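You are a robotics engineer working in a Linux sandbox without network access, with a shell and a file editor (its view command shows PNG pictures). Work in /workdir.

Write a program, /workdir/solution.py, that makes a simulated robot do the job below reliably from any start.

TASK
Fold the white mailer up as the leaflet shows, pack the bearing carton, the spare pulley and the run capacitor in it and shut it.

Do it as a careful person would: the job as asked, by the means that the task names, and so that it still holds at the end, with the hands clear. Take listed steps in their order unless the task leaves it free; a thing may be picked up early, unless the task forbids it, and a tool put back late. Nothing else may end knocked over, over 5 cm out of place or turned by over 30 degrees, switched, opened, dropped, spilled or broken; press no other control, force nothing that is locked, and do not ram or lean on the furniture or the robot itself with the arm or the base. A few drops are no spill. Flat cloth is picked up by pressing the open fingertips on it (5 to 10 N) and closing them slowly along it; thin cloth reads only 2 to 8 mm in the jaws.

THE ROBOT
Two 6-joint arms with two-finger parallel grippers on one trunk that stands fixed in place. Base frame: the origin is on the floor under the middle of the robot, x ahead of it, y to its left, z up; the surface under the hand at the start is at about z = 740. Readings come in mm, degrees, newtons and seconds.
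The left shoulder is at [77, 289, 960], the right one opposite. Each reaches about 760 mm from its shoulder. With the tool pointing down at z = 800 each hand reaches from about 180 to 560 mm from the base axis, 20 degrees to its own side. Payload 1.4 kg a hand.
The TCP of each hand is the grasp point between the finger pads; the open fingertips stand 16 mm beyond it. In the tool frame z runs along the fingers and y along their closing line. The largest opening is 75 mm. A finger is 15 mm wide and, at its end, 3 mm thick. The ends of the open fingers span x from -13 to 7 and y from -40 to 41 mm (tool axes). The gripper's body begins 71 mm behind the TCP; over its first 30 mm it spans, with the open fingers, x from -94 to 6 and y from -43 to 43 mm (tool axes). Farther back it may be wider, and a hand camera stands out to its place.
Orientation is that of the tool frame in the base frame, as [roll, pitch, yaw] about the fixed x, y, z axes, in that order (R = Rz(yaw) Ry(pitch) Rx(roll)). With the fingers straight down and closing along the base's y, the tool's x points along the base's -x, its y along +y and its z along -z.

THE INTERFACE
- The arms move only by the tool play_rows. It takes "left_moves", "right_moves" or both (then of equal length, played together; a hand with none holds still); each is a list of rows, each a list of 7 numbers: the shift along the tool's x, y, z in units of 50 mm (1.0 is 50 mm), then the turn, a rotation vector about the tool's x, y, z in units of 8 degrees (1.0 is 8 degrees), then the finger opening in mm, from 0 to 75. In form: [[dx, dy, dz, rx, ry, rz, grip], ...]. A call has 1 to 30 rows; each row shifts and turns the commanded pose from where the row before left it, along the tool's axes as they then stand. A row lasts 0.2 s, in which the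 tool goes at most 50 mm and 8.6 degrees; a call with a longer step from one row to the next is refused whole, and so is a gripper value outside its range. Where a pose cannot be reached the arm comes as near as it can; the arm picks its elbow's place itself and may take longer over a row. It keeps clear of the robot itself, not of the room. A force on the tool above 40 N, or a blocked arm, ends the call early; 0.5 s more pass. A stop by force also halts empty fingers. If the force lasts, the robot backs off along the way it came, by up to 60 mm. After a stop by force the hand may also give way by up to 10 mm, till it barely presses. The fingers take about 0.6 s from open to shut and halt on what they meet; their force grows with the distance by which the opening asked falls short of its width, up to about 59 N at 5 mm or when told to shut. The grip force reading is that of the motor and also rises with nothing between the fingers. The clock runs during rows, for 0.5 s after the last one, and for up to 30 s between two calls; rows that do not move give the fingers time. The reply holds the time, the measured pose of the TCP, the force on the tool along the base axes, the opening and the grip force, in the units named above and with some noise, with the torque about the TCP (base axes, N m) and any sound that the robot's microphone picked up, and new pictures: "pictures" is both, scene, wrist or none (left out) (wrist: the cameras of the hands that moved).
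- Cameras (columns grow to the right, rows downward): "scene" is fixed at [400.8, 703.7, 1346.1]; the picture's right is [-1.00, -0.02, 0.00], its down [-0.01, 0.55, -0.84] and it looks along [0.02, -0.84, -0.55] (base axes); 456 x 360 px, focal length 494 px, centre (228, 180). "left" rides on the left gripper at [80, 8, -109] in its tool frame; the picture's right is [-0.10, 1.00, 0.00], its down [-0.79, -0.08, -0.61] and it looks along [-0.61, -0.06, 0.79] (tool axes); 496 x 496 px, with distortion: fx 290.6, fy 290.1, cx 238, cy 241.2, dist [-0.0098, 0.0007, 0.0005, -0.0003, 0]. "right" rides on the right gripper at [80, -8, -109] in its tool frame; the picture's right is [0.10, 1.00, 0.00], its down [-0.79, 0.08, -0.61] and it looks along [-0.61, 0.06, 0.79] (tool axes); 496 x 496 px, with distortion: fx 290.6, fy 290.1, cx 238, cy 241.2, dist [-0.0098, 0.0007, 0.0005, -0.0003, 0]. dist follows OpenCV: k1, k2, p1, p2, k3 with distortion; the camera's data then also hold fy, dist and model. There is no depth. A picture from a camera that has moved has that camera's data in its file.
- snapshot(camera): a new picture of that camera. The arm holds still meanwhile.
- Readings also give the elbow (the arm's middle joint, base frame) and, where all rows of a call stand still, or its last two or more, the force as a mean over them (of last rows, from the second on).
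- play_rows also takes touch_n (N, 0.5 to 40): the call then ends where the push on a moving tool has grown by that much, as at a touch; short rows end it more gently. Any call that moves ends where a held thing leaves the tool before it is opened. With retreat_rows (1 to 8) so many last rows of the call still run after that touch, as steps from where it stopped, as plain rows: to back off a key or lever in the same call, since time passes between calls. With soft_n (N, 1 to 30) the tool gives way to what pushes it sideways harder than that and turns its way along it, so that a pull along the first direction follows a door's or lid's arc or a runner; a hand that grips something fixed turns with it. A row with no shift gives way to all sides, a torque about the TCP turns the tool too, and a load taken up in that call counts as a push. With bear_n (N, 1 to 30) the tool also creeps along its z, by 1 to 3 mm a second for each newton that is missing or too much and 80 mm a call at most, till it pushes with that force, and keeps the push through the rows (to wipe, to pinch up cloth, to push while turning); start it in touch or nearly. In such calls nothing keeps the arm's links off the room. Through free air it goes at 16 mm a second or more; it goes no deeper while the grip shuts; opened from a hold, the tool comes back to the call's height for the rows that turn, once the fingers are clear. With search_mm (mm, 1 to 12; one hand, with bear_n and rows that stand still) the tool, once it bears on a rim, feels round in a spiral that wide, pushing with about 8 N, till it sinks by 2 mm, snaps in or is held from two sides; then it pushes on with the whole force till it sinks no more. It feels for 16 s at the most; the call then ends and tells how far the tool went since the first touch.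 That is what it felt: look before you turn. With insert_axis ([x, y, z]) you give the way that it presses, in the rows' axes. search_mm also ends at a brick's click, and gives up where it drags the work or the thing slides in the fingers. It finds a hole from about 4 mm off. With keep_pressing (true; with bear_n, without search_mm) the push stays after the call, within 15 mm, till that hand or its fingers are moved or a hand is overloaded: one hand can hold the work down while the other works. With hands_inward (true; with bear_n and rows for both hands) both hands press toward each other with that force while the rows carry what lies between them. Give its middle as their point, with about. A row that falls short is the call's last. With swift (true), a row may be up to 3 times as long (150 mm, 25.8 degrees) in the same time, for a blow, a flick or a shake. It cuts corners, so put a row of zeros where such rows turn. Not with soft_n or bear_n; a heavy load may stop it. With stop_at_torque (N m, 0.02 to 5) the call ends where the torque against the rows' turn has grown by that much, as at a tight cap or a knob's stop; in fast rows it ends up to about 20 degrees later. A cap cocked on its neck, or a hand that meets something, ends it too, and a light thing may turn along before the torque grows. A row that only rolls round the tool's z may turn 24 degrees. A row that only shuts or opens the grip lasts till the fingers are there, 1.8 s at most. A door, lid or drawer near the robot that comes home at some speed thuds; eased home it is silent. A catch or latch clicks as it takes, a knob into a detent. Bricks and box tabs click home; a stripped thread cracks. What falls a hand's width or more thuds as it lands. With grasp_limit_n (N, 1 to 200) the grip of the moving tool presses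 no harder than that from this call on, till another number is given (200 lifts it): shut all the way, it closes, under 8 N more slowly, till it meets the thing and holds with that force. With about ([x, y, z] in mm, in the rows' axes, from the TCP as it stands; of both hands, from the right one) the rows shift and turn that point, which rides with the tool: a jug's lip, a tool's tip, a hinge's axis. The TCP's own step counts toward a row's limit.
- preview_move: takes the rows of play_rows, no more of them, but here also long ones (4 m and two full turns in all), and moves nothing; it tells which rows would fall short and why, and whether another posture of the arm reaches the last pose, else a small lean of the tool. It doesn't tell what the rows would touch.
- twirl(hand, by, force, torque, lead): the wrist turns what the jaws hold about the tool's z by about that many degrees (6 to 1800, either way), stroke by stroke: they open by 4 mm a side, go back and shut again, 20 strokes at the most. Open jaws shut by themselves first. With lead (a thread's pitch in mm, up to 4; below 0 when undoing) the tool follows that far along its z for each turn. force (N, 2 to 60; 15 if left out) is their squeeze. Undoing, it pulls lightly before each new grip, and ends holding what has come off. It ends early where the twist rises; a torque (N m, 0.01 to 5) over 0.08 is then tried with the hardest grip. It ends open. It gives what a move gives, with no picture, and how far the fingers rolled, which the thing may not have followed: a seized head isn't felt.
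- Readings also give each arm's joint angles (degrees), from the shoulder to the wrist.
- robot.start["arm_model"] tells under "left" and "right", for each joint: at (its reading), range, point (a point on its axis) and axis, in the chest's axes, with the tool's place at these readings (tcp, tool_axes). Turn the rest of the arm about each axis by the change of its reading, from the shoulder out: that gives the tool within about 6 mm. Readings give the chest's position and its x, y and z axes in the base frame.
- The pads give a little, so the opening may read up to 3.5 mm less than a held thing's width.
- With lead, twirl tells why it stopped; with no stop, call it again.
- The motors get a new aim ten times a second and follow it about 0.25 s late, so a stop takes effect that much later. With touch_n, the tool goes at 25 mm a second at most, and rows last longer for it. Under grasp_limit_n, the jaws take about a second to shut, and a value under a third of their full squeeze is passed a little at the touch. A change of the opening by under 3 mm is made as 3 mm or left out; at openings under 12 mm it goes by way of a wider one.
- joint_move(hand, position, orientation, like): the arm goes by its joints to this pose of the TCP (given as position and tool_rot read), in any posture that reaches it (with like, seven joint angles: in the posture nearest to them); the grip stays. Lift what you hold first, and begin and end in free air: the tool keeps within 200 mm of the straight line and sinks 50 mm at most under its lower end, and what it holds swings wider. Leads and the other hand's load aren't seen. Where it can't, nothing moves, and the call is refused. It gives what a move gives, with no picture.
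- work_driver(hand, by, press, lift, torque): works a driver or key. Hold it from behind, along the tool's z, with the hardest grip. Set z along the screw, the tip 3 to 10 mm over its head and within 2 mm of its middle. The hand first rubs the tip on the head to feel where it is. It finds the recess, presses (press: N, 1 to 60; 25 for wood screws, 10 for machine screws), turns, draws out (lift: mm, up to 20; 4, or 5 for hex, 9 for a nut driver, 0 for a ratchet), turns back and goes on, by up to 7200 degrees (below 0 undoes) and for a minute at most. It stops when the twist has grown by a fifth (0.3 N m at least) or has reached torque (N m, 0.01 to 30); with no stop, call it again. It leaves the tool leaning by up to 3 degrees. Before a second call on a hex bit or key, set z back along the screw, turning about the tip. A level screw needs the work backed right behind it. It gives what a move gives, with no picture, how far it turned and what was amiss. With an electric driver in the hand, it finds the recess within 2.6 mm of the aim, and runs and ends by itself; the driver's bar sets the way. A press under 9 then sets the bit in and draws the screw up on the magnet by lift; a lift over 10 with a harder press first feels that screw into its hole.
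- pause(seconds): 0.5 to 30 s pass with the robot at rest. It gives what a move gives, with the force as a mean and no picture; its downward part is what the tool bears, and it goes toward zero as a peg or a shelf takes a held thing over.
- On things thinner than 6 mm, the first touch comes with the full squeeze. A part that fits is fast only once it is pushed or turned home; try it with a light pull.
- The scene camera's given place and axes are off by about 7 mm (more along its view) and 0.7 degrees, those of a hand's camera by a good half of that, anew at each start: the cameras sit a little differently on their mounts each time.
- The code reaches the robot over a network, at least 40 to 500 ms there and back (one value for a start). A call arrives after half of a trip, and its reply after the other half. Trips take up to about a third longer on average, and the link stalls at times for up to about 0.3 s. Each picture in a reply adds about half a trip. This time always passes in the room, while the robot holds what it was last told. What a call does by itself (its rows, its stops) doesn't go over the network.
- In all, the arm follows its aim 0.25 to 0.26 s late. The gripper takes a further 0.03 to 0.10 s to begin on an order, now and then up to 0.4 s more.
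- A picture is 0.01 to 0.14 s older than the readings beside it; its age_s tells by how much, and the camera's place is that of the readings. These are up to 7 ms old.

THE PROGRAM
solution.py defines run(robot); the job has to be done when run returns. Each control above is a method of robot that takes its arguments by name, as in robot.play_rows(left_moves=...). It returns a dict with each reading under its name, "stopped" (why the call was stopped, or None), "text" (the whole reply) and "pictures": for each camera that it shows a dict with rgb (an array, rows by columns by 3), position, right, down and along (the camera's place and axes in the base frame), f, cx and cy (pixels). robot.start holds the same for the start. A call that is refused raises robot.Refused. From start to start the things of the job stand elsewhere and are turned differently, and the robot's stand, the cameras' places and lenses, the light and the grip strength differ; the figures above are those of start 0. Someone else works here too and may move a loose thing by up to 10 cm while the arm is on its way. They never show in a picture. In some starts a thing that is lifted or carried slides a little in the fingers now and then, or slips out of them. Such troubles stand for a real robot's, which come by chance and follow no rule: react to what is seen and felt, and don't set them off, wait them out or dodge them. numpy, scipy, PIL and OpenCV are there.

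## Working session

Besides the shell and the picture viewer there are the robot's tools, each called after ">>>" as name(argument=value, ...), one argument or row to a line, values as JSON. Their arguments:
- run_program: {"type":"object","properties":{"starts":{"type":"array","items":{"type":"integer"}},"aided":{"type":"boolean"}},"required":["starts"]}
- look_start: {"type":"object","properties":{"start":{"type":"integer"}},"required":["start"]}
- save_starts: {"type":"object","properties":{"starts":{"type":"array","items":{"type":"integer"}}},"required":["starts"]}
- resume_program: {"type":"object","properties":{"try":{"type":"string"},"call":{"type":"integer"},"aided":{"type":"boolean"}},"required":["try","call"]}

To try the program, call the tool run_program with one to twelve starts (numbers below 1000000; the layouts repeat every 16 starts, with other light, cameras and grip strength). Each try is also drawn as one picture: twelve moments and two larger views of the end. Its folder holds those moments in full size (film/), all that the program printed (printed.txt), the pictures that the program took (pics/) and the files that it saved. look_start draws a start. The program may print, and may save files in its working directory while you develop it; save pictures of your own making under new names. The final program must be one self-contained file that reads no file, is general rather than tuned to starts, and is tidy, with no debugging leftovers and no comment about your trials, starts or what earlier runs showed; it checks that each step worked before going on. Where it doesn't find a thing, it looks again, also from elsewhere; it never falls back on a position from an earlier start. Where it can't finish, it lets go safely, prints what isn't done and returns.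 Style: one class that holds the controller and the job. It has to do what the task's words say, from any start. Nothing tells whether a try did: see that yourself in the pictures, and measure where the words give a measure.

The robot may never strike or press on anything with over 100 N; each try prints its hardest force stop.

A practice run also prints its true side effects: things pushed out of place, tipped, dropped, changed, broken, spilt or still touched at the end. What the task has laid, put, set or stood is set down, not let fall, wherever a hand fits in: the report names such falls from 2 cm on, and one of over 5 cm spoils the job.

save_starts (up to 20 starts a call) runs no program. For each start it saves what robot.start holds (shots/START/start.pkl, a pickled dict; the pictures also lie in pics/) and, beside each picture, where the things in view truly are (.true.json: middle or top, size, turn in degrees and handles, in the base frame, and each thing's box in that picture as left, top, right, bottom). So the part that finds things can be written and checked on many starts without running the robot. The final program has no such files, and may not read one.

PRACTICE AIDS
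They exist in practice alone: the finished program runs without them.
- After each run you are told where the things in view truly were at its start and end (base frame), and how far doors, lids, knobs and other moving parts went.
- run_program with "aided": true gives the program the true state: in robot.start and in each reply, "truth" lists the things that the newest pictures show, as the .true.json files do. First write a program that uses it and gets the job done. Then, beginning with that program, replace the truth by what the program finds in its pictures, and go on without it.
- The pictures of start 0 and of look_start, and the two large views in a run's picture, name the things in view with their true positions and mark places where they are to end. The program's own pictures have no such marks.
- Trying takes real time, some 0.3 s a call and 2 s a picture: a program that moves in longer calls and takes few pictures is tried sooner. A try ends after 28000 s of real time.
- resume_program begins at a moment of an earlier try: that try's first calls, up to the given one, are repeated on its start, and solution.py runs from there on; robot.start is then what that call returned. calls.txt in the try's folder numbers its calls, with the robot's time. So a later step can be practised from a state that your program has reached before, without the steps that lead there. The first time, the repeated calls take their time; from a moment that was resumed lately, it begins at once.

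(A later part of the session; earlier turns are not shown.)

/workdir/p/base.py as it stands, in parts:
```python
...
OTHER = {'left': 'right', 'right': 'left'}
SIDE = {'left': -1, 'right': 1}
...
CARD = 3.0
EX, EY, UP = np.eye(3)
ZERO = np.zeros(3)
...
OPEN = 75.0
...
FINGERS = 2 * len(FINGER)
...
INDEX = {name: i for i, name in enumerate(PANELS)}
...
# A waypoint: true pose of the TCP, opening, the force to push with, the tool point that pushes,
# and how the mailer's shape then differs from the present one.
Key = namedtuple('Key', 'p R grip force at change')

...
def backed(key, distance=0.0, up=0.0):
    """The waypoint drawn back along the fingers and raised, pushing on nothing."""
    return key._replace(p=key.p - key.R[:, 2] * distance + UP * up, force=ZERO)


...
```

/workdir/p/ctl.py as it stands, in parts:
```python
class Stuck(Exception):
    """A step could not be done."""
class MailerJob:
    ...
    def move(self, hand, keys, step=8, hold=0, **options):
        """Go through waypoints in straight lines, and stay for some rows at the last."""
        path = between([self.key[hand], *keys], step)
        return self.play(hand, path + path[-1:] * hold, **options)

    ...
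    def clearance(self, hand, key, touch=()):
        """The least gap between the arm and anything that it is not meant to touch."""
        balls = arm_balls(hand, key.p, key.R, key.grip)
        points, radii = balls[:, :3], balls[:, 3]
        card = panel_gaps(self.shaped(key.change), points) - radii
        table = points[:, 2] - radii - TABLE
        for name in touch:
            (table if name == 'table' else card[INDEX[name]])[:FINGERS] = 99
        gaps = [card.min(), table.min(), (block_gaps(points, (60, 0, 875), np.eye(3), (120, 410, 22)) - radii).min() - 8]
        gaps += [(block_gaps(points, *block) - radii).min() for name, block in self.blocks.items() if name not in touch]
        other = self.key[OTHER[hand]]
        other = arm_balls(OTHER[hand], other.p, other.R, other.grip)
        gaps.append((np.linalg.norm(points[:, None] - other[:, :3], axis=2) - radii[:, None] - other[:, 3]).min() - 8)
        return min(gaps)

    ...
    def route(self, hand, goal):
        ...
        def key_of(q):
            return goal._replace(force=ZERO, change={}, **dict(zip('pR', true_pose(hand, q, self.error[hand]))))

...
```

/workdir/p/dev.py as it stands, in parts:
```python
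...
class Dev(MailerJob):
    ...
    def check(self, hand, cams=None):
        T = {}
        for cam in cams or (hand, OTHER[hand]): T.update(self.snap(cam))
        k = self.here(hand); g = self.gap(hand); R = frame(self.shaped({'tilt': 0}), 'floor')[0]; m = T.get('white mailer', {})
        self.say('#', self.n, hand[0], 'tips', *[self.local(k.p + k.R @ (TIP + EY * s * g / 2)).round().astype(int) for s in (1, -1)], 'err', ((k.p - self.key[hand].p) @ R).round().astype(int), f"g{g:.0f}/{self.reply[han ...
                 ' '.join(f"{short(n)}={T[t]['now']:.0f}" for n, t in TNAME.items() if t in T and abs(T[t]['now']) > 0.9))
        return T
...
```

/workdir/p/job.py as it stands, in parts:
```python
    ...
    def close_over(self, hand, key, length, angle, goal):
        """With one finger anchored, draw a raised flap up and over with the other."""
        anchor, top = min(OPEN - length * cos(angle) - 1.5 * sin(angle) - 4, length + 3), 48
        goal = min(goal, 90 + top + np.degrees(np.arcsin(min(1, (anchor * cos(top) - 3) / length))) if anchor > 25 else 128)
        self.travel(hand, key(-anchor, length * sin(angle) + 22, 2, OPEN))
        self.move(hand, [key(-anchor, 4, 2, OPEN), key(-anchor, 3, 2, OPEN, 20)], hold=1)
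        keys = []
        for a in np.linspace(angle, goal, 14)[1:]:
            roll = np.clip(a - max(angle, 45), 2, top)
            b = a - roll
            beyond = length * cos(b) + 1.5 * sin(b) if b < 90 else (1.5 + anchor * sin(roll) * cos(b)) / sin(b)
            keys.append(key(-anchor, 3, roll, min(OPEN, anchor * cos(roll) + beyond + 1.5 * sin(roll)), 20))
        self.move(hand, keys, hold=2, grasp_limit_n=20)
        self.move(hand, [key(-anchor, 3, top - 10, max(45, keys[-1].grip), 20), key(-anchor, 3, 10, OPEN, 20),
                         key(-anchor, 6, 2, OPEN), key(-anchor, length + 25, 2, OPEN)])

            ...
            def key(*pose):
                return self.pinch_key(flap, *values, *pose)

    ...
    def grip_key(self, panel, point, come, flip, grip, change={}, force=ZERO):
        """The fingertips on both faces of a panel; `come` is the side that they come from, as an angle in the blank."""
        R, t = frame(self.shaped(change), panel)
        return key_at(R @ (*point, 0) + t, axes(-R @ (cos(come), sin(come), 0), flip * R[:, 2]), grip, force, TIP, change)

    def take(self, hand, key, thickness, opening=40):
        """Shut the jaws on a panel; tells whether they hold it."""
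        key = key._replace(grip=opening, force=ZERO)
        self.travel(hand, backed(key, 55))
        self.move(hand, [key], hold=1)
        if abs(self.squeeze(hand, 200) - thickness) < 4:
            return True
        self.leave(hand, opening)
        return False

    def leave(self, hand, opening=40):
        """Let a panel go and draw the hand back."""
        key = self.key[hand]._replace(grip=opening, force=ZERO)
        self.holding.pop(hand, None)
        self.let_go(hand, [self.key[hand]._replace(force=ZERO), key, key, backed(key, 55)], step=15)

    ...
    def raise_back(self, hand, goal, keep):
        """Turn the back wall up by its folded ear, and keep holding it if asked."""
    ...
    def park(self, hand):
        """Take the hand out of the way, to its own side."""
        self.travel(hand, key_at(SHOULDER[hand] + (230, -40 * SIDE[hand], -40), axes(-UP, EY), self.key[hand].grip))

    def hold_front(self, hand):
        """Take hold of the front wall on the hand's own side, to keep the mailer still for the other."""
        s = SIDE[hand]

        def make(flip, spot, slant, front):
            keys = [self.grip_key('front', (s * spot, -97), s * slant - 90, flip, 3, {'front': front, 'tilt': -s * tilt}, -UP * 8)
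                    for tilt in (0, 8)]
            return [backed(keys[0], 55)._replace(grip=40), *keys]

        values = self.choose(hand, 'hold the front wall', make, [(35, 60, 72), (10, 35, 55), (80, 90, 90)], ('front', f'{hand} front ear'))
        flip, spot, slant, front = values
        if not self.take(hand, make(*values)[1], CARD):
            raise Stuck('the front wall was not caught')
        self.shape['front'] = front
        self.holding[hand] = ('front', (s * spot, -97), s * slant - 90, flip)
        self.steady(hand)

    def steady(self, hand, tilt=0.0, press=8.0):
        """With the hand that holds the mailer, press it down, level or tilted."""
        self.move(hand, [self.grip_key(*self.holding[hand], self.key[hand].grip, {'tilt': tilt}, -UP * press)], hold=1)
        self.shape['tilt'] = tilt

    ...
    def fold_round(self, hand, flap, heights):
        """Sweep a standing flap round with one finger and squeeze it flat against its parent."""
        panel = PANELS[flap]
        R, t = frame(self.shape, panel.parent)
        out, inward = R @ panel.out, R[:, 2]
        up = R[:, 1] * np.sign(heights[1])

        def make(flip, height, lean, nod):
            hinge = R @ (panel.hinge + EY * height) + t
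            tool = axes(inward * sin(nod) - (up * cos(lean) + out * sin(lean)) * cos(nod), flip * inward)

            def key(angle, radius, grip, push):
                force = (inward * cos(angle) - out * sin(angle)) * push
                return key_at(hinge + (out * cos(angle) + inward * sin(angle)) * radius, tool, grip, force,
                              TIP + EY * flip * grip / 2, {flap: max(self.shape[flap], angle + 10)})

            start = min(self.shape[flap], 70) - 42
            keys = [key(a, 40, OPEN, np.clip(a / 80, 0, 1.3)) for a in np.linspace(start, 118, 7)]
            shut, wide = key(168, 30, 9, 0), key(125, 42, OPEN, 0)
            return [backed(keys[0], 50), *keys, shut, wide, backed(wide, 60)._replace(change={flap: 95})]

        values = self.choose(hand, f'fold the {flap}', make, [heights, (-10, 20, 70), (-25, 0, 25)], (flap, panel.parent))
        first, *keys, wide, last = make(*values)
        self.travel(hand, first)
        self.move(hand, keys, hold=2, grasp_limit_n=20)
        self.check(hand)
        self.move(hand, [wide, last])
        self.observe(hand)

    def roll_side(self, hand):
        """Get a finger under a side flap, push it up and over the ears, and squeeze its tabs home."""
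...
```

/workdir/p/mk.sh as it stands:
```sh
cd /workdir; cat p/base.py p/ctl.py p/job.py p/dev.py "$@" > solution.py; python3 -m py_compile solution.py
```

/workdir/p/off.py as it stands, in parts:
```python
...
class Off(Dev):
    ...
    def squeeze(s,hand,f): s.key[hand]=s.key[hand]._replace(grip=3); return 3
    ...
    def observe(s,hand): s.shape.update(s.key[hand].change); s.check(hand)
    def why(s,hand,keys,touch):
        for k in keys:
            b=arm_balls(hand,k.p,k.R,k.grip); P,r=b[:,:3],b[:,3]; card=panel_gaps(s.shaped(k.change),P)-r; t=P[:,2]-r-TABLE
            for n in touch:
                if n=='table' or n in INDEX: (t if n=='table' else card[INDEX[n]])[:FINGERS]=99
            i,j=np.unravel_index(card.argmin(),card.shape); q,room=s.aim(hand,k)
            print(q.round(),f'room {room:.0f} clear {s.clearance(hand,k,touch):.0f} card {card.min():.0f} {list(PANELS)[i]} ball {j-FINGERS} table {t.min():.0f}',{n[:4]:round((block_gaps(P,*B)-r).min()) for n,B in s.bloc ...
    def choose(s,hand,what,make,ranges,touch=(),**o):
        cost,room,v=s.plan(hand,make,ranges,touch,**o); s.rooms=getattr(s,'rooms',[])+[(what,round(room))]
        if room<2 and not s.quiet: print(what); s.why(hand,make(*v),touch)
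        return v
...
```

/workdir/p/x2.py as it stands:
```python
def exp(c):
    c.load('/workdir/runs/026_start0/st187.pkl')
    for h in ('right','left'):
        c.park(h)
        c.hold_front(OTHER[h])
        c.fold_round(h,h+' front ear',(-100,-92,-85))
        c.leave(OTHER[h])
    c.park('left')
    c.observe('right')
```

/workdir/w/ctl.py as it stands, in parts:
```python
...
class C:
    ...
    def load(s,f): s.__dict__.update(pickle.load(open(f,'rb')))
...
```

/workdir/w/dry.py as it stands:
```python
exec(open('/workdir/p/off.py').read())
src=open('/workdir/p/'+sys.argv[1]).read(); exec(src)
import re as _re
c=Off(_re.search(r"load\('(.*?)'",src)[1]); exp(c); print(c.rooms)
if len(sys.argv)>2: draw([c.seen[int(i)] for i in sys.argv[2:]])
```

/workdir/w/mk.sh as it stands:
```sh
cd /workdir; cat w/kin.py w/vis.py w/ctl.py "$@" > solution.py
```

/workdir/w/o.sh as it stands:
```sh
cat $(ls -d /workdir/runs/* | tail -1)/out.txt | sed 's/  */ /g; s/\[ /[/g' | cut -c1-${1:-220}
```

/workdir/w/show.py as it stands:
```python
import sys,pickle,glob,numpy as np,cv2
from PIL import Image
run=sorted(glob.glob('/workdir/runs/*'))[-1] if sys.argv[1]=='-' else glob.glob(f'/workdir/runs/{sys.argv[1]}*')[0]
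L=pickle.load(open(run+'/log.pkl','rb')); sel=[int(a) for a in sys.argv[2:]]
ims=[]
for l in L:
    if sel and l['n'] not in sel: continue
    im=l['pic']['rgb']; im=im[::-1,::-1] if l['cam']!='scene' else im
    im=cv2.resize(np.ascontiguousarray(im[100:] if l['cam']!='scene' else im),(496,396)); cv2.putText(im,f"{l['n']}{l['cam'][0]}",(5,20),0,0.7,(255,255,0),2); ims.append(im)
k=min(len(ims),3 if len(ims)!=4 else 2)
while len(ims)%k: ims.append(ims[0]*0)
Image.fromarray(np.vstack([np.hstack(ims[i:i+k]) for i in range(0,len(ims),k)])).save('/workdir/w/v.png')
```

>>> resume_program(
  try="026_start0",
  call=187,
  aided=true,
)

```text
start 0: the program ran to its end; ended at 450 s after 37 calls; force stops 0; side effects: none; picture: runs/027_start0/film.png
truly, at the start (base frame, mm): white mailer middle [374.0, -138.0, 741.0], turned -129.0 degrees; bearing carton middle [509.0, 118.0, 749.0], turned 107.0 degrees; white mailer inside top [377.0, -140.0, 743.0], turned -129.0 degrees; spare pulley middle [564.0, -58.0, 749.0], turned -30.0 degrees; run capacitor middle [620.0, 89.0, 750.0], turned -49.0 degrees; white mailer right outer wall middle [296.0, -235.0, 741.0], turned to -0.0 degrees (shut 90.0, open 0.0); white mailer back wall middle [445.0, -195.0, 741.0], turned to -0.0 degrees (shut 90.0, open 0.0); white mailer left front ear middle [378.0, 9.0, 741.0], turned to -0.0 degrees (shut 90.0, open 0.0); white mailer right back ear middle [371.0, -284.0, 741.0], turned to 0.0 degrees (shut 90.0, open 0.0); white mailer right wall top middle [274.0, -262.0, 741.0], turned to 0.0 degrees (shut 90.0, open 0.0); white mailer front wall middle [304.0, -81.0, 741.0], turned to 0.0 degrees (shut 90.0, open 0.0); white mailer right front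 ear middle [232.0, -172.0, 741.0], turned to -0.0 degrees (shut 90.0, open 0.0); white mailer right inner wall middle [252.0, -289.0, 741.0], turned to 0.0 degrees (shut 90.0, open 0.0); white mailer left outer wall middle [453.0, -40.0, 741.0], turned to -0.0 degrees (shut 90.0, open 0.0); white mailer lid middle [514.0, -250.0, 741.0], turned to -0.0 degrees (shut 90.0, open 0.0); white mailer right lid wing middle [448.0, -333.0, 741.0], turned to 0.0 degrees (shut 90.0, open 0.0)
truly, at the end (base frame, mm): white mailer middle [373.0, -169.0, 742.0], turned -115.0 degrees; bearing carton middle [509.0, 118.0, 749.0], turned 107.0 degrees; white mailer inside top [376.0, -170.0, 743.0], turned -115.0 degrees; spare pulley middle [566.0, -38.0, 749.0], turned -32.0 degrees; run capacitor middle [620.0, 89.0, 750.0], turned -49.0 degrees; white mailer right front ear middle [259.0, -244.0, 769.0], turned to -1.4 degrees (shut 90.0, open 0.0); white mailer front wall middle [308.0, -139.0, 770.0], turned to 67.4 degrees (shut 90.0, open 0.0); white mailer right outer wall middle [320.0, -282.0, 742.0], turned to -0.0 degrees (shut 90.0, open 0.0); white mailer right wall top middle [306.0, -314.0, 742.0], turned to 0.3 degrees (shut 90.0, open 0.0); white mailer right back ear middle [415.0, -290.0, 768.0], turned to 83.6 degrees (shut 90.0, open 0.0); white mailer right inner wall middle [291.0, -345.0, 742.0], turned to 0.1 degrees (shut 90.0, open 0.0); white mailer back wall middle [455.0, -207.0, 742.0], turned to -0.0 degrees (shut 90.0, open 0.0); white mailer left front ear middle [357.0, -33.0, 769.0], turned to -1.3 degrees (shut 90.0, open 0.0); white mailer left back ear middle [493.0, -122.0, 768.0], turned to 84.0 degrees (shut 90.0, open 0.0); white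 mailer left outer wall middle [425.0, -55.0, 742.0], turned to 0.0 degrees (shut 90.0, open 0.0); white mailer right lid wing middle [492.0, -340.0, 742.0], turned to 1.1 degrees (shut 90.0, open 0.0)
truly, parts that move: white mailer right outer wall turns from 90 (shut) to 0 (open) degrees: -0 at the start, -0 to 0.2 on the way, -0 at the end; white mailer back wall turns from 90 (shut) to 0 (open) degrees: -0 at the start, -1 to 0.2 on the way, -0 at the end; white mailer left front ear turns from 90 (shut) to 0 (open) degrees: -0 at the start, -2.2 to -0 on the way, -1.3 at the end; white mailer right back ear turns from 90 (shut) to 0 (open) degrees: 0 at the start, 0 to 158.1 on the way, 83.6 at the end; white mailer right wall top turns from 90 (shut) to 0 (open) degrees: 0 at the start, 0 to 0.3 on the way, 0.3 at the end; white mailer front wall turns from 90 (shut) to 0 (open) degrees: 0 at the start, 0 to 71.5 on the way, 67.4 at the end; white mailer right front ear turns from 90 (shut) to 0 (open) degrees: -0 at the start, -1.5 to -0 on the way, -1.4 at the end; white mailer right inner wall turns from 90 (shut) to 0 (open) degrees: 0 at the start, 0 to 0.2 on the way, 0.1 at the end
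```

```bash
cd /workdir; sh w/o.sh 200
```

```text
 plan l [0. 11.3] [-1. 60. 35. 90.]
 plan r [2.3 15.4] [-1. -91.2 7.2 -10.7]
# 198 r tips [62 -70 38] [62 -43 33] err [1 1 1] g27/0 [394.0, -152.0, 742.0] -106.0 1 front=40 back=-1 lfe=-1 lbe=84 rfe=-2 rbe=84
# 202 r tips [74 -88 104] [72 -14 90] err [-1 -1 -2] g75/0 [379.0, -149.0, 742.0] -107.0 0 front=54 lfe=-2 lbe=84 rfe=-1 rbe=84
 plan r [0. 14.1] [1. 60. 35. 90.]
 plan l [0. 28.6] [1. -92. 20. 0.]
# 215 l tips [-63 -54 39] [-63 -70 40] err [-2 -5 5] g16/0 [382.0, -170.0, 742.0] -114.0 0 front=69 lfe=-1 lbe=84 rfe=-2 rbe=84
# 219 l tips [-88 -25 88] [-87 -100 88] err [-1 -1 -3] g75/0 [380.0, -170.0, 742.0] -114.0 0 front=71 lfe=-1 rfe=-1 rbe=84
# 224 r tips [76 -37 83] [81 -77 83] err [-1 0 -1] g40/0 [373.0, -169.0, 742.0] -115.0 0 front=67 lfe=-1 lbe=84 rfe=-1 rbe=84 rw=1
n 224
```

```bash
cd /workdir; python3 w/show.py - 197 198 202 214 215 219; cat runs/027_start0/calls.txt | sed -n 186,215p | cut -c1-150
```

```text
186 373.4 s snapshot
187 373.5 s snapshot
188 376.1 s play_rows
189 380.1 s play_rows
190 382.3 s play_rows
191 383.2 s play_rows
192 384.2 s play_rows
193 385.6 s play_rows
194 389.1 s play_rows
195 395.7 s play_rows
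196 397.6 s play_rows
197 397.6 s snapshot
198 397.7 s snapshot
199 401.7 s play_rows
200 401.8 s snapshot
201 401.9 s snapshot
202 401.9 s snapshot
203 405.5 s play_rows
204 409.1 s play_rows
205 415.7 s play_rows
206 417.1 s play_rows
207 419.2 s play_rows
208 420.2 s play_rows
209 421.2 s play_rows
210 422.6 s play_rows
211 427.2 s play_rows
212 434.8 s play_rows
213 436.6 s play_rows
214 436.6 s snapshot
215 436.8 s snapshot
```

View /workdir/w/v.png

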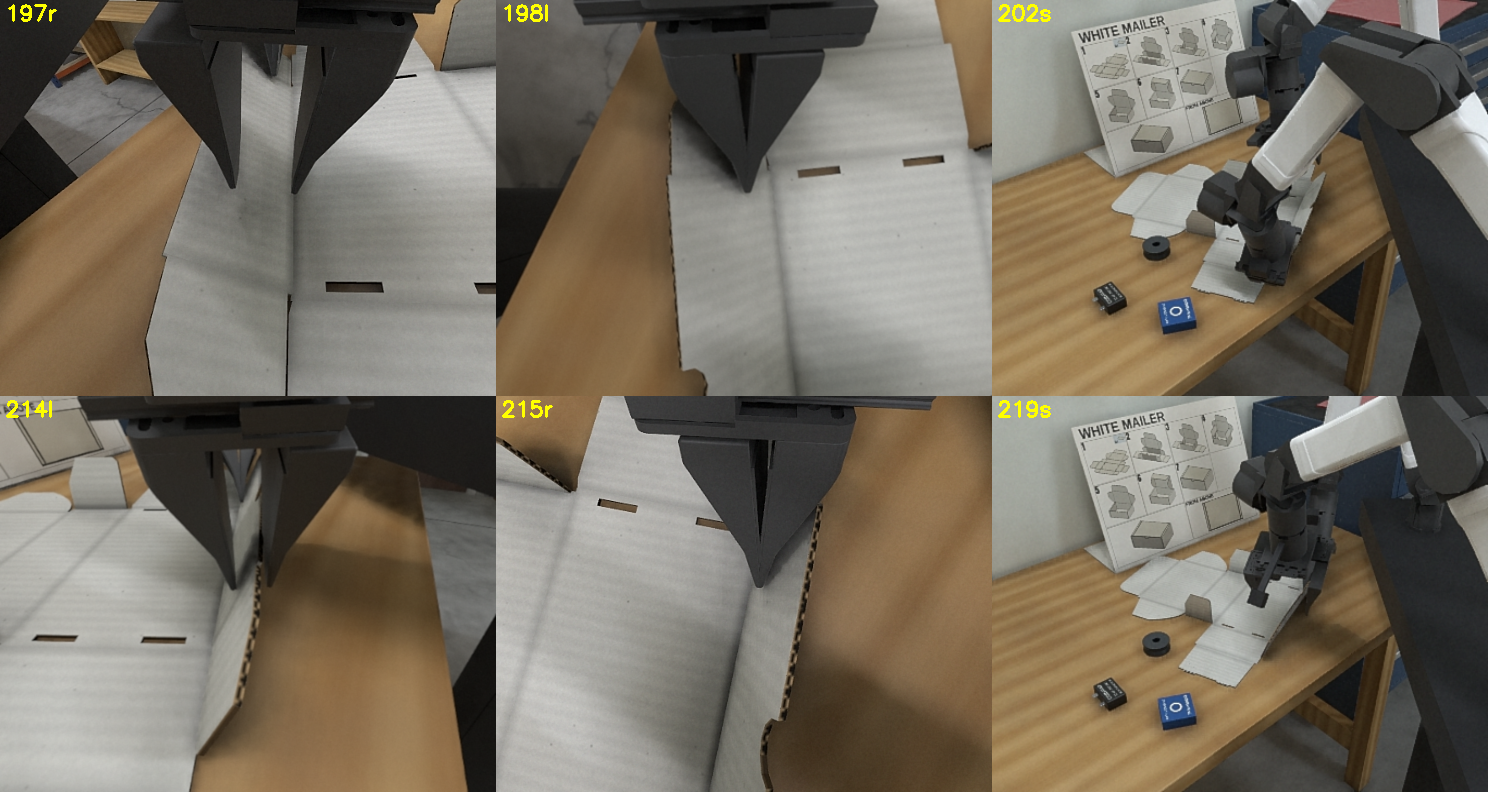

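```bash
cd /workdir; python3 - <<'E'
s=open('p/job.py').read()
s=s.replace("if abs(self.squeeze(hand, 200) - thickness) < 4:","if max(0.8, thickness - 4) < self.squeeze(hand, 200) < thickness + 3:")
s=s.replace("def take(self, hand, key, thickness, opening=40):","def take(self, hand, key, thickness, opening=48):")
a=s.index('    def hold_front'); b=s.index('    def steady')
s=s[:a]+'''    def hold_front(self, hand):
        """Take hold of the front wall on the hand's own side, to keep the mailer still for the other."""
        s = SIDE[hand]

        def grip(flip, spot, slant):
            return 'front', (s * spot, -97), s * slant - 90, flip

        def make(*values):
            first = self.grip_key(*grip(*values), 48)
            return [backed(first, 55), first, self.grip_key(*grip(*values), 3, {'front': 85}, -UP * 8)]

        values = self.choose(hand, 'hold the front wall', make, [(35, 60, 72), (10, 35, 55)], ('front', f'{hand} front ear'))
        if not self.take(hand, make(*values)[1], CARD):
            raise Stuck('the front wall was not caught')
        self.check(hand)
        self.shape['front'] = 85
        self.holding[hand] = grip(*values)
        self.steady(hand)

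'''+s[b:]
open('p/job.py','w').write(s)
E
sh p/mk.sh p/x2.py;python3 w/dry.py x2.py
```

```text
  plan l [ 0.  10.9] [-1. 60. 35.]
  plan r [ 4.4 14.4] [ -1.  -90.6   0.7 -12. ]
  plan r [ 0.  25.6] [-1. 60. 35.]
  plan l [0.  8.1] [ -1. -92.  20.   0.]
[('hold the front wall', 11), ('fold the right front ear', 14), ('hold the front wall', 26), ('fold the left front ear', 8)]
```

>>> resume_program(
  try="026_start0",
  call=187,
  aided=true,
)

```text
start 0: the program ran to its end; ended at 427 s after 25 calls; force stops 0; side effects: none; picture: runs/028_start0/film.png
truly, at the start (base frame, mm): white mailer middle [374.0, -138.0, 741.0], turned -129.0 degrees; bearing carton middle [509.0, 118.0, 749.0], turned 107.0 degrees; white mailer inside top [377.0, -140.0, 743.0], turned -129.0 degrees; spare pulley middle [564.0, -58.0, 749.0], turned -30.0 degrees; run capacitor middle [620.0, 89.0, 750.0], turned -49.0 degrees; white mailer right outer wall middle [296.0, -235.0, 741.0], turned to -0.0 degrees (shut 90.0, open 0.0); white mailer back wall middle [445.0, -195.0, 741.0], turned to -0.0 degrees (shut 90.0, open 0.0); white mailer left front ear middle [378.0, 9.0, 741.0], turned to -0.0 degrees (shut 90.0, open 0.0); white mailer right back ear middle [371.0, -284.0, 741.0], turned to 0.0 degrees (shut 90.0, open 0.0); white mailer right wall top middle [274.0, -262.0, 741.0], turned to 0.0 degrees (shut 90.0, open 0.0); white mailer front wall middle [304.0, -81.0, 741.0], turned to 0.0 degrees (shut 90.0, open 0.0); white mailer right front ear middle [232.0, -172.0, 741.0], turned to -0.0 degrees (shut 90.0, open 0.0); white mailer right inner wall middle [252.0, -289.0, 741.0], turned to 0.0 degrees (shut 90.0, open 0.0); white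 mailer left outer wall middle [453.0, -40.0, 741.0], turned to -0.0 degrees (shut 90.0, open 0.0); white mailer lid middle [514.0, -250.0, 741.0], turned to -0.0 degrees (shut 90.0, open 0.0); white mailer right lid wing middle [448.0, -333.0, 741.0], turned to 0.0 degrees (shut 90.0, open 0.0)
truly, at the end (base frame, mm): white mailer middle [418.0, -127.0, 742.0], turned -112.0 degrees; bearing carton middle [511.0, 121.0, 749.0], turned 109.0 degrees; white mailer inside top [421.0, -129.0, 743.0], turned -112.0 degrees; spare pulley middle [565.0, -36.0, 749.0], turned -31.0 degrees; run capacitor middle [620.0, 89.0, 750.0], turned -49.0 degrees; white mailer right front ear middle [304.0, -207.0, 767.0], turned to -0.3 degrees (shut 90.0, open 0.0); white mailer right outer wall middle [371.0, -243.0, 742.0], turned to 0.0 degrees (shut 90.0, open 0.0); white mailer right wall top middle [359.0, -276.0, 742.0], turned to 0.3 degrees (shut 90.0, open 0.0); white mailer front wall middle [347.0, -99.0, 768.0], turned to 57.1 degrees (shut 90.0, open 0.0); white mailer right inner wall middle [346.0, -308.0, 742.0], turned to 0.1 degrees (shut 90.0, open 0.0); white mailer right back ear middle [466.0, -246.0, 768.0], turned to 83.3 degrees (shut 90.0, open 0.0); white mailer back wall middle [502.0, -160.0, 742.0], turned to -0.4 degrees (shut 90.0, open 0.0); white mailer left front ear middle [390.0, 9.0, 767.0], turned to -0.3 degrees (shut 90.0, open 0.0); white mailer right lid wing middle [546.0, -291.0, 742.0], turned to 1.1 degrees (shut 90.0, open 0.0); white mailer left outer wall middle [464.0, -11.0, 742.0], turned to 0.0 degrees (shut 90.0, open 0.0); white mailer left back ear middle [535.0, -74.0, 768.0], turned to 83.9 degrees (shut 90.0, open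 0.0)
truly, parts that move: white mailer right outer wall turns from 90 (shut) to 0 (open) degrees: -0 at the start, -0 to -0 on the way, 0 at the end; white mailer back wall turns from 90 (shut) to 0 (open) degrees: -0 at the start, -0.5 to -0 on the way, -0.4 at the end; white mailer left front ear turns from 90 (shut) to 0 (open) degrees: -0 at the start, -1 to -0 on the way, -0.3 at the end; white mailer right back ear turns from 90 (shut) to 0 (open) degrees: 0 at the start, 0 to 83.9 on the way, 83.3 at the end; white mailer right wall top turns from 90 (shut) to 0 (open) degrees: 0 at the start, 0 to 0.3 on the way, 0.3 at the end; white mailer front wall turns from 90 (shut) to 0 (open) degrees: 0 at the start, 0 to 83.9 on the way, 57.1 at the end; white mailer right front ear turns from 90 (shut) to 0 (open) degrees: -0 at the start, -1 to 1 on the way, -0.3 at the end; white mailer right inner wall turns from 90 (shut) to 0 (open) degrees: 0 at the start, 0 to 0.1 on the way, 0.1 at the end
```

```bash
cd /workdir; sh w/o.sh 200
```

```text
 plan l [0. 10.9] [-1. 60. 35.]
# 194 l tips [-60 -71 39] [-60 -69 40] err [0 1 2] g2/59 [390.0, -137.0, 742.0] -109.0 0 front=71 lfe=-1 lbe=84 rfe=-1 rbe=84
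 plan r [4.4 14.4] [-1. -90.6 0.7 -12. ]
# 200 r tips [75 -84 40] [75 -62 36] err [13 -12 4] g23/0 [405.0, -132.0, 742.0] -105.0 0 front=84 lbe=84 rfe=1
# 204 r tips [66 -95 103] [66 -21 93] err [-1 -1 -3] g75/0 [413.0, -134.0, 742.0] -105.0 0 front=82 lbe=84 rfe=1
 plan r [0. 12.2] [1. 60. 35.]
Traceback (most recent call last):
 File "solution.py", line 853, in run
 try: exp(c)
 ~~~^^^
 File "solution.py", line 860, in exp
 c.hold_front(OTHER[h])
 ~~~~~~~~~~~~^^^^^^^^^^
 File "solution.py", line 682, in hold_front
 raise Stuck('the front wall was not caught')
<run_path>.Stuck: the front wall was not caught

n 212
```

```bash
cd /workdir; python3 - <<'E'
s=open('p/base.py').read()
s=s.replace("""# and how the mailer's shape then differs from the present one.
Key = namedtuple('Key', 'p R grip force at change')""","""# how the mailer's shape then differs from the present one, and what else the fingers may touch there.
Key = namedtuple('Key', 'p R grip force at change touch', defaults=[()])""")
open('p/base.py','w').write(s)
s=open('p/ctl.py').read()
s=s.replace("""        for name in touch:
            (table if name == 'table' else card[INDEX[name]])[:FINGERS] = 99
""","""        touch = (*touch, *key.touch)
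        for name in set(touch) - set(self.blocks):
            (table if name == 'table' else card[INDEX[name]])[:FINGERS] = 99
""").replace("goal._replace(force=ZERO, change={}, **","goal._replace(force=ZERO, change={}, touch=(), **")
open('p/ctl.py','w').write(s)
s=open('p/off.py').read()
s=s.replace("for n in touch:","for n in (*touch,*k.touch):")
open('p/off.py','w').write(s)
s=open('p/job.py').read()
s=s.replace("shut, wide = key(168, 30, 9, 0), key(125, 42, OPEN, 0)","shut, wide = key(168, 30, 9, 0)._replace(touch=(panel.parent,)), key(125, 42, OPEN, 0)")
s=s.replace("[heights, (-10, 20, 70), (-25, 0, 25)], (flap, panel.parent))","[heights, (-20, 10, 70), (-25, 0, 25)], (flap,))")
s=s.replace("""        self.move(hand, keys, hold=2, grasp_limit_n=20)
        self.check(hand)
        self.move(hand, [wide, last])""","""        for part in (keys[:3], keys[3:5], keys[5:7], keys[7:]):
            self.move(hand, part, hold=2, grasp_limit_n=20)
            self.check(hand)
        self.move(hand, [wide, last])""")
open('p/job.py','w').write(s)
E
cat > p/x2.py <<'E'
def exp(c):
    c.load('/workdir/runs/026_start0/st187.pkl')
    for h in ('right','left'):
        c.park(h)
        c.hold_front(OTHER[h])
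        c.fold_round(h,h+' front ear',(-100,-92,-85))
        c.leave(OTHER[h])
        c.observe(h)
    c.park('left')
    c.observe('right')
E
sh p/mk.sh p/x2.py;python3 w/dry.py x2.py 1 3 9 11
```

```text
  plan l [ 0.  10.9] [-1. 60. 35.]
  plan r [ 9.5 13.6] [ -1.  -90.9  32.5 -22.5]
  plan r [ 0.  25.6] [-1. 60. 35.]
  plan l [0.1 6.9] [ -1.  -91.9  14.2  -1.2]
[('hold the front wall', 11), ('fold the right front ear', 14), ('hold the front wall', 26), ('fold the left front ear', 7)]
```

View /workdir/w/v.png

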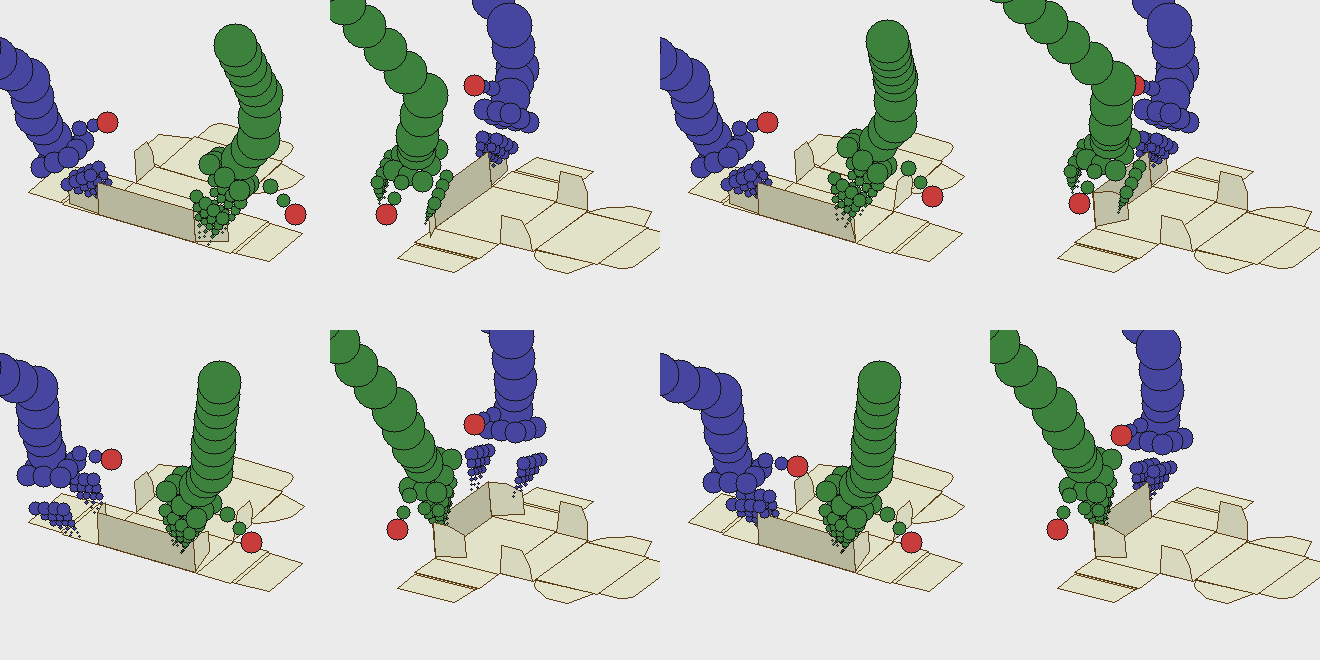

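>>> resume_program(
  try="026_start0",
  call=187,
  aided=true,
)

```text
start 0: the program ran to its end; ended at 456 s after 62 calls; force stops 0; side effects: none; picture: runs/029_start0/film.png
truly, at the start (base frame, mm): white mailer middle [374.0, -138.0, 741.0], turned -129.0 degrees; bearing carton middle [509.0, 118.0, 749.0], turned 107.0 degrees; white mailer inside top [377.0, -140.0, 743.0], turned -129.0 degrees; spare pulley middle [564.0, -58.0, 749.0], turned -30.0 degrees; run capacitor middle [620.0, 89.0, 750.0], turned -49.0 degrees; white mailer right outer wall middle [296.0, -235.0, 741.0], turned to -0.0 degrees (shut 90.0, open 0.0); white mailer back wall middle [445.0, -195.0, 741.0], turned to -0.0 degrees (shut 90.0, open 0.0); white mailer left front ear middle [378.0, 9.0, 741.0], turned to -0.0 degrees (shut 90.0, open 0.0); white mailer right back ear middle [371.0, -284.0, 741.0], turned to 0.0 degrees (shut 90.0, open 0.0); white mailer right wall top middle [274.0, -262.0, 741.0], turned to 0.0 degrees (shut 90.0, open 0.0); white mailer front wall middle [304.0, -81.0, 741.0], turned to 0.0 degrees (shut 90.0, open 0.0); white mailer right front ear middle [232.0, -172.0, 741.0], turned to -0.0 degrees (shut 90.0, open 0.0); white mailer right inner wall middle [252.0, -289.0, 741.0], turned to 0.0 degrees (shut 90.0, open 0.0); white mailer left outer wall middle [453.0, -40.0, 741.0], turned to -0.0 degrees (shut 90.0, open 0.0); white mailer lid middle [514.0, -250.0, 741.0], turned to -0.0 degrees (shut 90.0, open 0.0); white mailer right lid wing middle [448.0, -333.0, 741.0], turned to 0.0 degrees (shut 90.0, open 0.0)
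truly, at the end (base frame, mm): white mailer middle [389.0, -143.0, 741.0], turned -109.0 degrees; bearing carton middle [509.0, 118.0, 749.0], turned 107.0 degrees; spare pulley middle [566.0, -38.0, 749.0], turned -32.0 degrees; run capacitor middle [620.0, 89.0, 750.0], turned -49.0 degrees; white mailer right front ear middle [320.0, -216.0, 777.0], turned to 86.7 degrees (shut 90.0, open 0.0); white mailer right outer wall middle [349.0, -262.0, 742.0], turned to 0.0 degrees (shut 90.0, open 0.0); white mailer front wall middle [326.0, -122.0, 772.0], turned to 74.9 degrees (shut 90.0, open 0.0); white mailer right back ear middle [444.0, -260.0, 768.0], turned to 83.6 degrees (shut 90.0, open 0.0); white mailer left front ear middle [380.0, -43.0, 777.0], turned to 85.7 degrees (shut 90.0, open 0.0); white mailer back wall middle [475.0, -173.0, 741.0], turned to -0.0 degrees (shut 90.0, open 0.0); white mailer left outer wall middle [430.0, -25.0, 742.0], turned to 0.2 degrees (shut 90.0, open 0.0); white mailer left back ear middle [504.0, -85.0, 768.0], turned to 84.1 degrees (shut 90.0, open 0.0); white mailer right lid wing middle [525.0, -302.0, 742.0], turned to 1.1 degrees (shut 90.0, open 0.0); white mailer lid middle [559.0, -202.0, 742.0], turned to 0.0 degrees (shut 90.0, open 0.0); white mailer left wall top middle [441.0, 8.0, 742.0], turned to -0.0 degrees (shut 90.0, open 0.0); white mailer left inner wall middle [453.0, 40.0, 742.0], turned to -0.1 degrees (shut 90.0, open 0.0)
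truly, parts that move: white mailer right outer wall turns from 90 (shut) to 0 (open) degrees: -0 at the start, -0 to 0.1 on the way, 0 at the end; white mailer back wall turns from 90 (shut) to 0 (open) degrees: -0 at the start, -0 to 0.1 on the way, -0 at the end; white mailer left front ear turns from 90 (shut) to 0 (open) degrees: -0 at the start, -1 to 150.6 on the way, 85.7 at the end; white mailer right back ear turns from 90 (shut) to 0 (open) degrees: 0 at the start, 0 to 83.9 on the way, 83.6 at the end; white mailer right wall top turns from 90 (shut) to 0 (open) degrees: 0 at the start, 0 to 0.3 on the way, 0.3 at the end; white mailer front wall turns from 90 (shut) to 0 (open) degrees: 0 at the start, 0 to 84.5 on the way, 74.9 at the end; white mailer right front ear turns from 90 (shut) to 0 (open) degrees: -0 at the start, -1 to 159 on the way, 86.7 at the end; white mailer right inner wall turns from 90 (shut) to 0 (open) degrees: 0 at the start, 0 to 0.1 on the way, 0.1 at the end
```

```bash
cd /workdir; sh w/o.sh 200
```

```text
 plan l [0. 10.9] [-1. 60. 35.]
# 194 l tips [-60 -72 38] [-60 -69 39] err [0 1 1] g2/58 [390.0, -137.0, 742.0] -109.0 0 front=71 lfe=-1 lbe=84 rfe=-1 rbe=84
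 plan r [9.5 13.6] [-1. -90.9 32.5 -22.5]
# 199 r tips [147 -135 55] [131 -65 35] err [2 -10 2] g75/0 [392.0, -138.0, 742.0] -107.0 0 front=84 lfe=-1 lbe=84 rfe=12
# 202 r tips [126 -104 58] [110 -33 38] err [3 -7 2] g75/0 [393.0, -137.0, 742.0] -107.0 0 front=84 lfe=-1 lbe=84 rfe=73 rbe=84
# 205 r tips [88 -97 55] [72 -26 37] err [1 1 0] g75/0 [392.0, -137.0, 742.0] -107.0 0 front=84 lfe=-1 lbe=84 rfe=129 rbe=84
# 208 r tips [67 -72 39] [61 -42 32] err [3 3 1] g31/0 [392.0, -138.0, 742.0] -108.0 0 front=84 lfe=-1 lbe=84 rfe=159 rbe=84
# 212 r tips [112 -81 101] [97 -10 83] err [1 -1 -2] g75/0 [392.0, -138.0, 742.0] -108.0 0 front=84 lfe=-1 lbe=84 rfe=87 rbe=84 rw=1
# 216 r tips [110 -88 102] [95 -16 83] err [1 -1 -2] g75/0 [387.0, -141.0, 741.0] -109.0 0 front=75 lfe=-1 lbe=84 rfe=87 rbe=84 rw=1
 plan r [0. 15.9] [-1. 60. 35.]
# 223 r tips [61 -70 38] [61 -68 38] err [1 0 0] g2/59 [388.0, -141.0, 742.0] -109.0 0 front=75 lfe=-1 lbe=84 rfe=87 rbe=84 rw=1
 plan l [0.1 6.9] [-1. -91.9 15.3 -1.3]
# 228 l tips [-129 -136 33] [-128 -62 36] err [1 -7 2] g75/0 [388.0, -141.0, 742.0] -109.0 0 front=84 lfe=14 lbe=84 rfe=87 rbe=84 rw=1
# 231 l tips [-110 -108 34] [-109 -33 37] err [-2 -7 1] g75/0 [390.0, -144.0, 742.0] -110.0 0 front=84 lfe=68 lbe=84 rfe=87 rw=1
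# 234 l tips [-72 -104 34] [-71 -29 39] err [0 -3 1] g75/0 [390.0, -144.0, 742.0] -110.0 0 front=84 lfe=134 lbe=84 rfe=87 rw=1
# 237 l tips [-64 -72 36] [-64 -38 39] err [-4 5 3] g34/0 [390.0, -143.0, 742.0] -110.0 0 front=84 lfe=151 lbe=84 rfe=87
# 241 l tips [-83 -106 87] [-82 -31 92] err [0 0 -3] g75/0 [390.0, -143.0, 742.0] -109.0 0 front=84 lfe=86 lbe=84 rfe=87 rbe=84 rw=1
# 245 l tips [-82 -110 87] [-83 -35 92] err [0 0 -3] g75/0 [389.0, -143.0, 741.0] -109.0 0 front=75 lfe=86 lbe=84 rfe=87 rbe=84 rw=1
# 249 r tips [93 -90 80] [93 -50 83] err [3 -1 -2] g40/0 [389.0, -143.0, 741.0] -109.0 0 front=75 lfe=86 lbe=84 rfe=87 rbe=84 rw=1
n 249
```

```bash
cd /workdir
cat > p/x2.py <<'E'
def exp(c):
    c.load('/workdir/runs/029_start0/st249.pkl')
    c.raise_back('right',70,False)
    c.raise_back('right',90,True)
    c.steady('right')
    c.observe('left')
    c.roll_side('left')
E
sh p/mk.sh p/x2.py;python3 w/dry.py x2.py
```

```text
  plan r [37.6  6.8] [ 1.   8.8 88.4]
  plan r [ 4.1 12.1] [ 1.  45.5 87. ]
  plan l [ 7.2 13.9] [ 1.  -9.1 46.  38.  29.2]
[('raise the back wall', 7), ('raise the back wall', 12), ('roll the left wall', 14)]
```

>>> resume_program(
  try="029_start0",
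  call=249,
  aided=true,
)

```text
start 0: the program ran to its end; ended at 522 s after 64 calls; force stops 0; side effects: sk box right back ear is still touched; sk box left inner is still touched; picture: runs/030_start0/film.png
truly, at the start (base frame, mm): white mailer middle [374.0, -138.0, 741.0], turned -129.0 degrees; bearing carton middle [509.0, 118.0, 749.0], turned 107.0 degrees; white mailer inside top [377.0, -140.0, 743.0], turned -129.0 degrees; spare pulley middle [564.0, -58.0, 749.0], turned -30.0 degrees; run capacitor middle [620.0, 89.0, 750.0], turned -49.0 degrees; white mailer right outer wall middle [296.0, -235.0, 741.0], turned to -0.0 degrees (shut 90.0, open 0.0); white mailer back wall middle [445.0, -195.0, 741.0], turned to -0.0 degrees (shut 90.0, open 0.0); white mailer left front ear middle [378.0, 9.0, 741.0], turned to -0.0 degrees (shut 90.0, open 0.0); white mailer right back ear middle [371.0, -284.0, 741.0], turned to 0.0 degrees (shut 90.0, open 0.0); white mailer right wall top middle [274.0, -262.0, 741.0], turned to 0.0 degrees (shut 90.0, open 0.0); white mailer front wall middle [304.0, -81.0, 741.0], turned to 0.0 degrees (shut 90.0, open 0.0); white mailer right front ear middle [232.0, -172.0, 741.0], turned to -0.0 degrees (shut 90.0, open 0.0); white mailer right inner wall middle [252.0, -289.0, 741.0], turned to 0.0 degrees (shut 90.0, open 0.0); white mailer left outer wall middle [453.0, -40.0, 741.0], turned to -0.0 degrees (shut 90.0, open 0.0); white mailer lid middle [514.0, -250.0, 741.0], turned to -0.0 degrees (shut 90.0, open 0.0); white mailer right lid wing middle [448.0, -333.0, 741.0], turned to 0.0 degrees (shut 90.0, open 0.0)
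truly, at the end (base frame, mm): white mailer middle [389.0, -152.0, 742.0], turned -106.0 degrees; bearing carton middle [509.0, 118.0, 749.0], turned 107.0 degrees; white mailer inside top [393.0, -153.0, 743.0], turned -106.0 degrees; spare pulley middle [566.0, -38.0, 749.0], turned -32.0 degrees; run capacitor middle [620.0, 89.0, 750.0], turned -49.0 degrees; white mailer right back ear middle [396.0, -248.0, 772.0], turned to 89.1 degrees (shut 90.0, open 0.0); white mailer left inner wall middle [413.0, -67.0, 808.0], turned to 74.6 degrees (shut 90.0, open 0.0); white mailer left front ear middle [374.0, -52.0, 778.0], turned to 85.1 degrees (shut 90.0, open 0.0); white mailer left wall top middle [421.0, -36.0, 802.0], turned to 35.2 degrees (shut 90.0, open 0.0); white mailer right outer wall middle [356.0, -272.0, 742.0], turned to 0.6 degrees (shut 90.0, open 0.0); white mailer right front ear middle [325.0, -229.0, 777.0], turned to 86.5 degrees (shut 90.0, open 0.0); white mailer left outer wall middle [418.0, -49.0, 770.0], turned to 64.4 degrees (shut 90.0, open 0.0); white mailer right wall top middle [346.0, -306.0, 742.0], turned to 0.2 degrees (shut 90.0, open 0.0); white mailer right lid wing middle [417.0, -269.0, 863.0], turned to 1.0 degrees (shut 90.0, open 0.0); white mailer back wall middle [446.0, -168.0, 773.0], turned to 90.2 degrees (shut 90.0, open 0.0); white mailer left lid wing middle [474.0, -66.0, 863.0], turned to 0.5 degrees (shut 90.0, open 0.0)
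truly, parts that move: white mailer right outer wall turns from 90 (shut) to 0 (open) degrees: -0 at the start, -0 to 7.7 on the way, 0.6 at the end; white mailer back wall turns from 90 (shut) to 0 (open) degrees: -0 at the start, -0 to 90.2 on the way, 90.2 at the end; white mailer left front ear turns from 90 (shut) to 0 (open) degrees: -0 at the start, -1 to 150.6 on the way, 85.1 at the end; white mailer right back ear turns from 90 (shut) to 0 (open) degrees: 0 at the start, 0 to 89.9 on the way, 89.1 at the end; white mailer right wall top turns from 90 (shut) to 0 (open) degrees: 0 at the start, 0 to 0.3 on the way, 0.2 at the end; white mailer front wall turns from 90 (shut) to 0 (open) degrees: 0 at the start, 0 to 74.6 on the way, 74.4 at the end; white mailer right front ear turns from 90 (shut) to 0 (open) degrees: -0 at the start, -0 to 86.6 on the way, 86.5 at the end; white mailer right inner wall turns from 90 (shut) to 0 (open) degrees: 0 at the start, 0 to 0.1 on the way, 0.1 at the end
```

```bash
cd /workdir; sh w/o.sh 200
```

```text
 plan r [37.6 6.8] [1. 8.8 88.4]
# 255 r tips [94 85 33] [96 85 33] err [2 2 2] g2/59 [388.0, -146.0, 742.0] -109.0 0 tuck=1 lfe=86 lbe=84 rfe=87 rbe=83 rw=1
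# 258 r tips [94 40 34] [96 40 34] err [4 0 0] g2/59 [392.0, -146.0, 742.0] -109.0 0 front=75 back=70 lbe=84 rfe=87 rbe=88 rw=1
# 263 r tips [77 29 86] [117 31 84] err [2 3 0] g40/0 [389.0, -146.0, 741.0] -108.0 0 back=28 lbe=84 rfe=87 rbe=84 rw=1
 plan r [19.1 5.8] [1. 39.9 87.1]
# 269 r tips [94 74 41] [96 74 41] err [2 1 2] g2/59 [388.0, -148.0, 742.0] -107.0 0 back=28 lbe=84 rfe=86 rbe=84 rw=1
# 272 r tips [95 31 31] [97 31 31] err [5 -1 0] g2/59 [389.0, -148.0, 742.0] -107.0 0 front=74 back=90 lbe=84 rfe=86 rbe=88 rw=1
# 276 l tips [-465 -266 180] [-394 -244 181] err [0 0 0] g75/0 [389.0, -148.0, 742.0] -107.0 0 front=74 back=90 lbe=84 rfe=86 rbe=88 rw=1
 plan l [4.3 15. ] [1. -8.9 48.5 35.3 29. ]
# 280 l tips [-256 -8 26] [-256 -8 26] err [0 1 0] g0/0 [392.0, -150.0, 754.0] -108.0 8 front=74 back=90 rfe=86 rbe=86 ro=8 rw=1
# 284 l tips [-208 -7 10] [-208 -7 10] err [-3 2 2] g0/0 [394.0, -149.0, 743.0] -108.0 1 front=74 back=90 lfe=85 lo=10 lt=6 li=5 rfe=86 rbe=87 ro=2 rw=1
# 287 l tips [-198 -10 49] [-198 -10 49] err [-2 -1 -4] g0/0 [394.0, -149.0, 743.0] -108.0 1 front=74 back=90 lfe=85 lo=22 lt=10 li=9 rfe=86 rbe=87 ro=2 rw=1
# 290 l tips [-150 -12 92] [-150 -12 92] err [2 -3 -2] g0/0 [394.0, -149.0, 743.0] -108.0 1 back=90 lfe=85 lo=53 lt=9 li=8 rfe=86 rbe=87 ro=1 rw=1
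# 293 l tips [-90 -13 104] [-90 -13 104] err [3 -4 -1] g0/0 [393.0, -149.0, 743.0] -108.0 1 lfe=90 lbe=90 lo=90 lt=6 li=5 rfe=86 rbe=87 ro=1 rw=1
# 296 l tips [-91 -11 83] [-61 -11 85] err [-5 -2 0] g29/0 [388.0, -152.0, 741.0] -105.0 0 lfe=96 lbe=90 lo=90 lt=53 li=13 rfe=86 rbe=90 rw=1
# 299 l tips [-125 -9 70] [-50 -9 70] err [0 0 5] g75/0 [387.0, -153.0, 741.0] -105.0 0 lfe=100 lbe=90 lo=90 lt=60 li=35 rfe=86 rbe=90 rw=1
# 302 l tips [-115 -2 44] [-52 -1 44] err [0 7 8] g62/1 [388.0, -153.0, 741.0] -105.0 0 lfe=89 lbe=89 lo=88 lt=42 li=90 rfe=86 rbe=90 rw=1
# 305 l tips [-93 2 44] [-71 2 45] err [8 10 14] g22/48 [390.0, -152.0, 741.0] -106.0 0 lfe=90 lbe=90 lo=90 lt=36 li=116 rfe=86 rbe=88 rw=1
# 309 l tips [-92 2 44] [-74 2 45] err [7 10 14] g19/45 [390.0, -152.0, 741.0] -106.0 0 back=90 lfe=90 lbe=90 lo=90 lt=41 li=116 rfe=86 rbe=88 rw=1
# 313 l tips [-109 -31 77] [-70 -31 77] err [0 5 0] g40/0 [389.0, -152.0, 742.0] -106.0 0 back=90 lfe=85 lbe=88 lo=64 lt=35 li=75 rfe=86 rbe=89 rw=1
n 313
```

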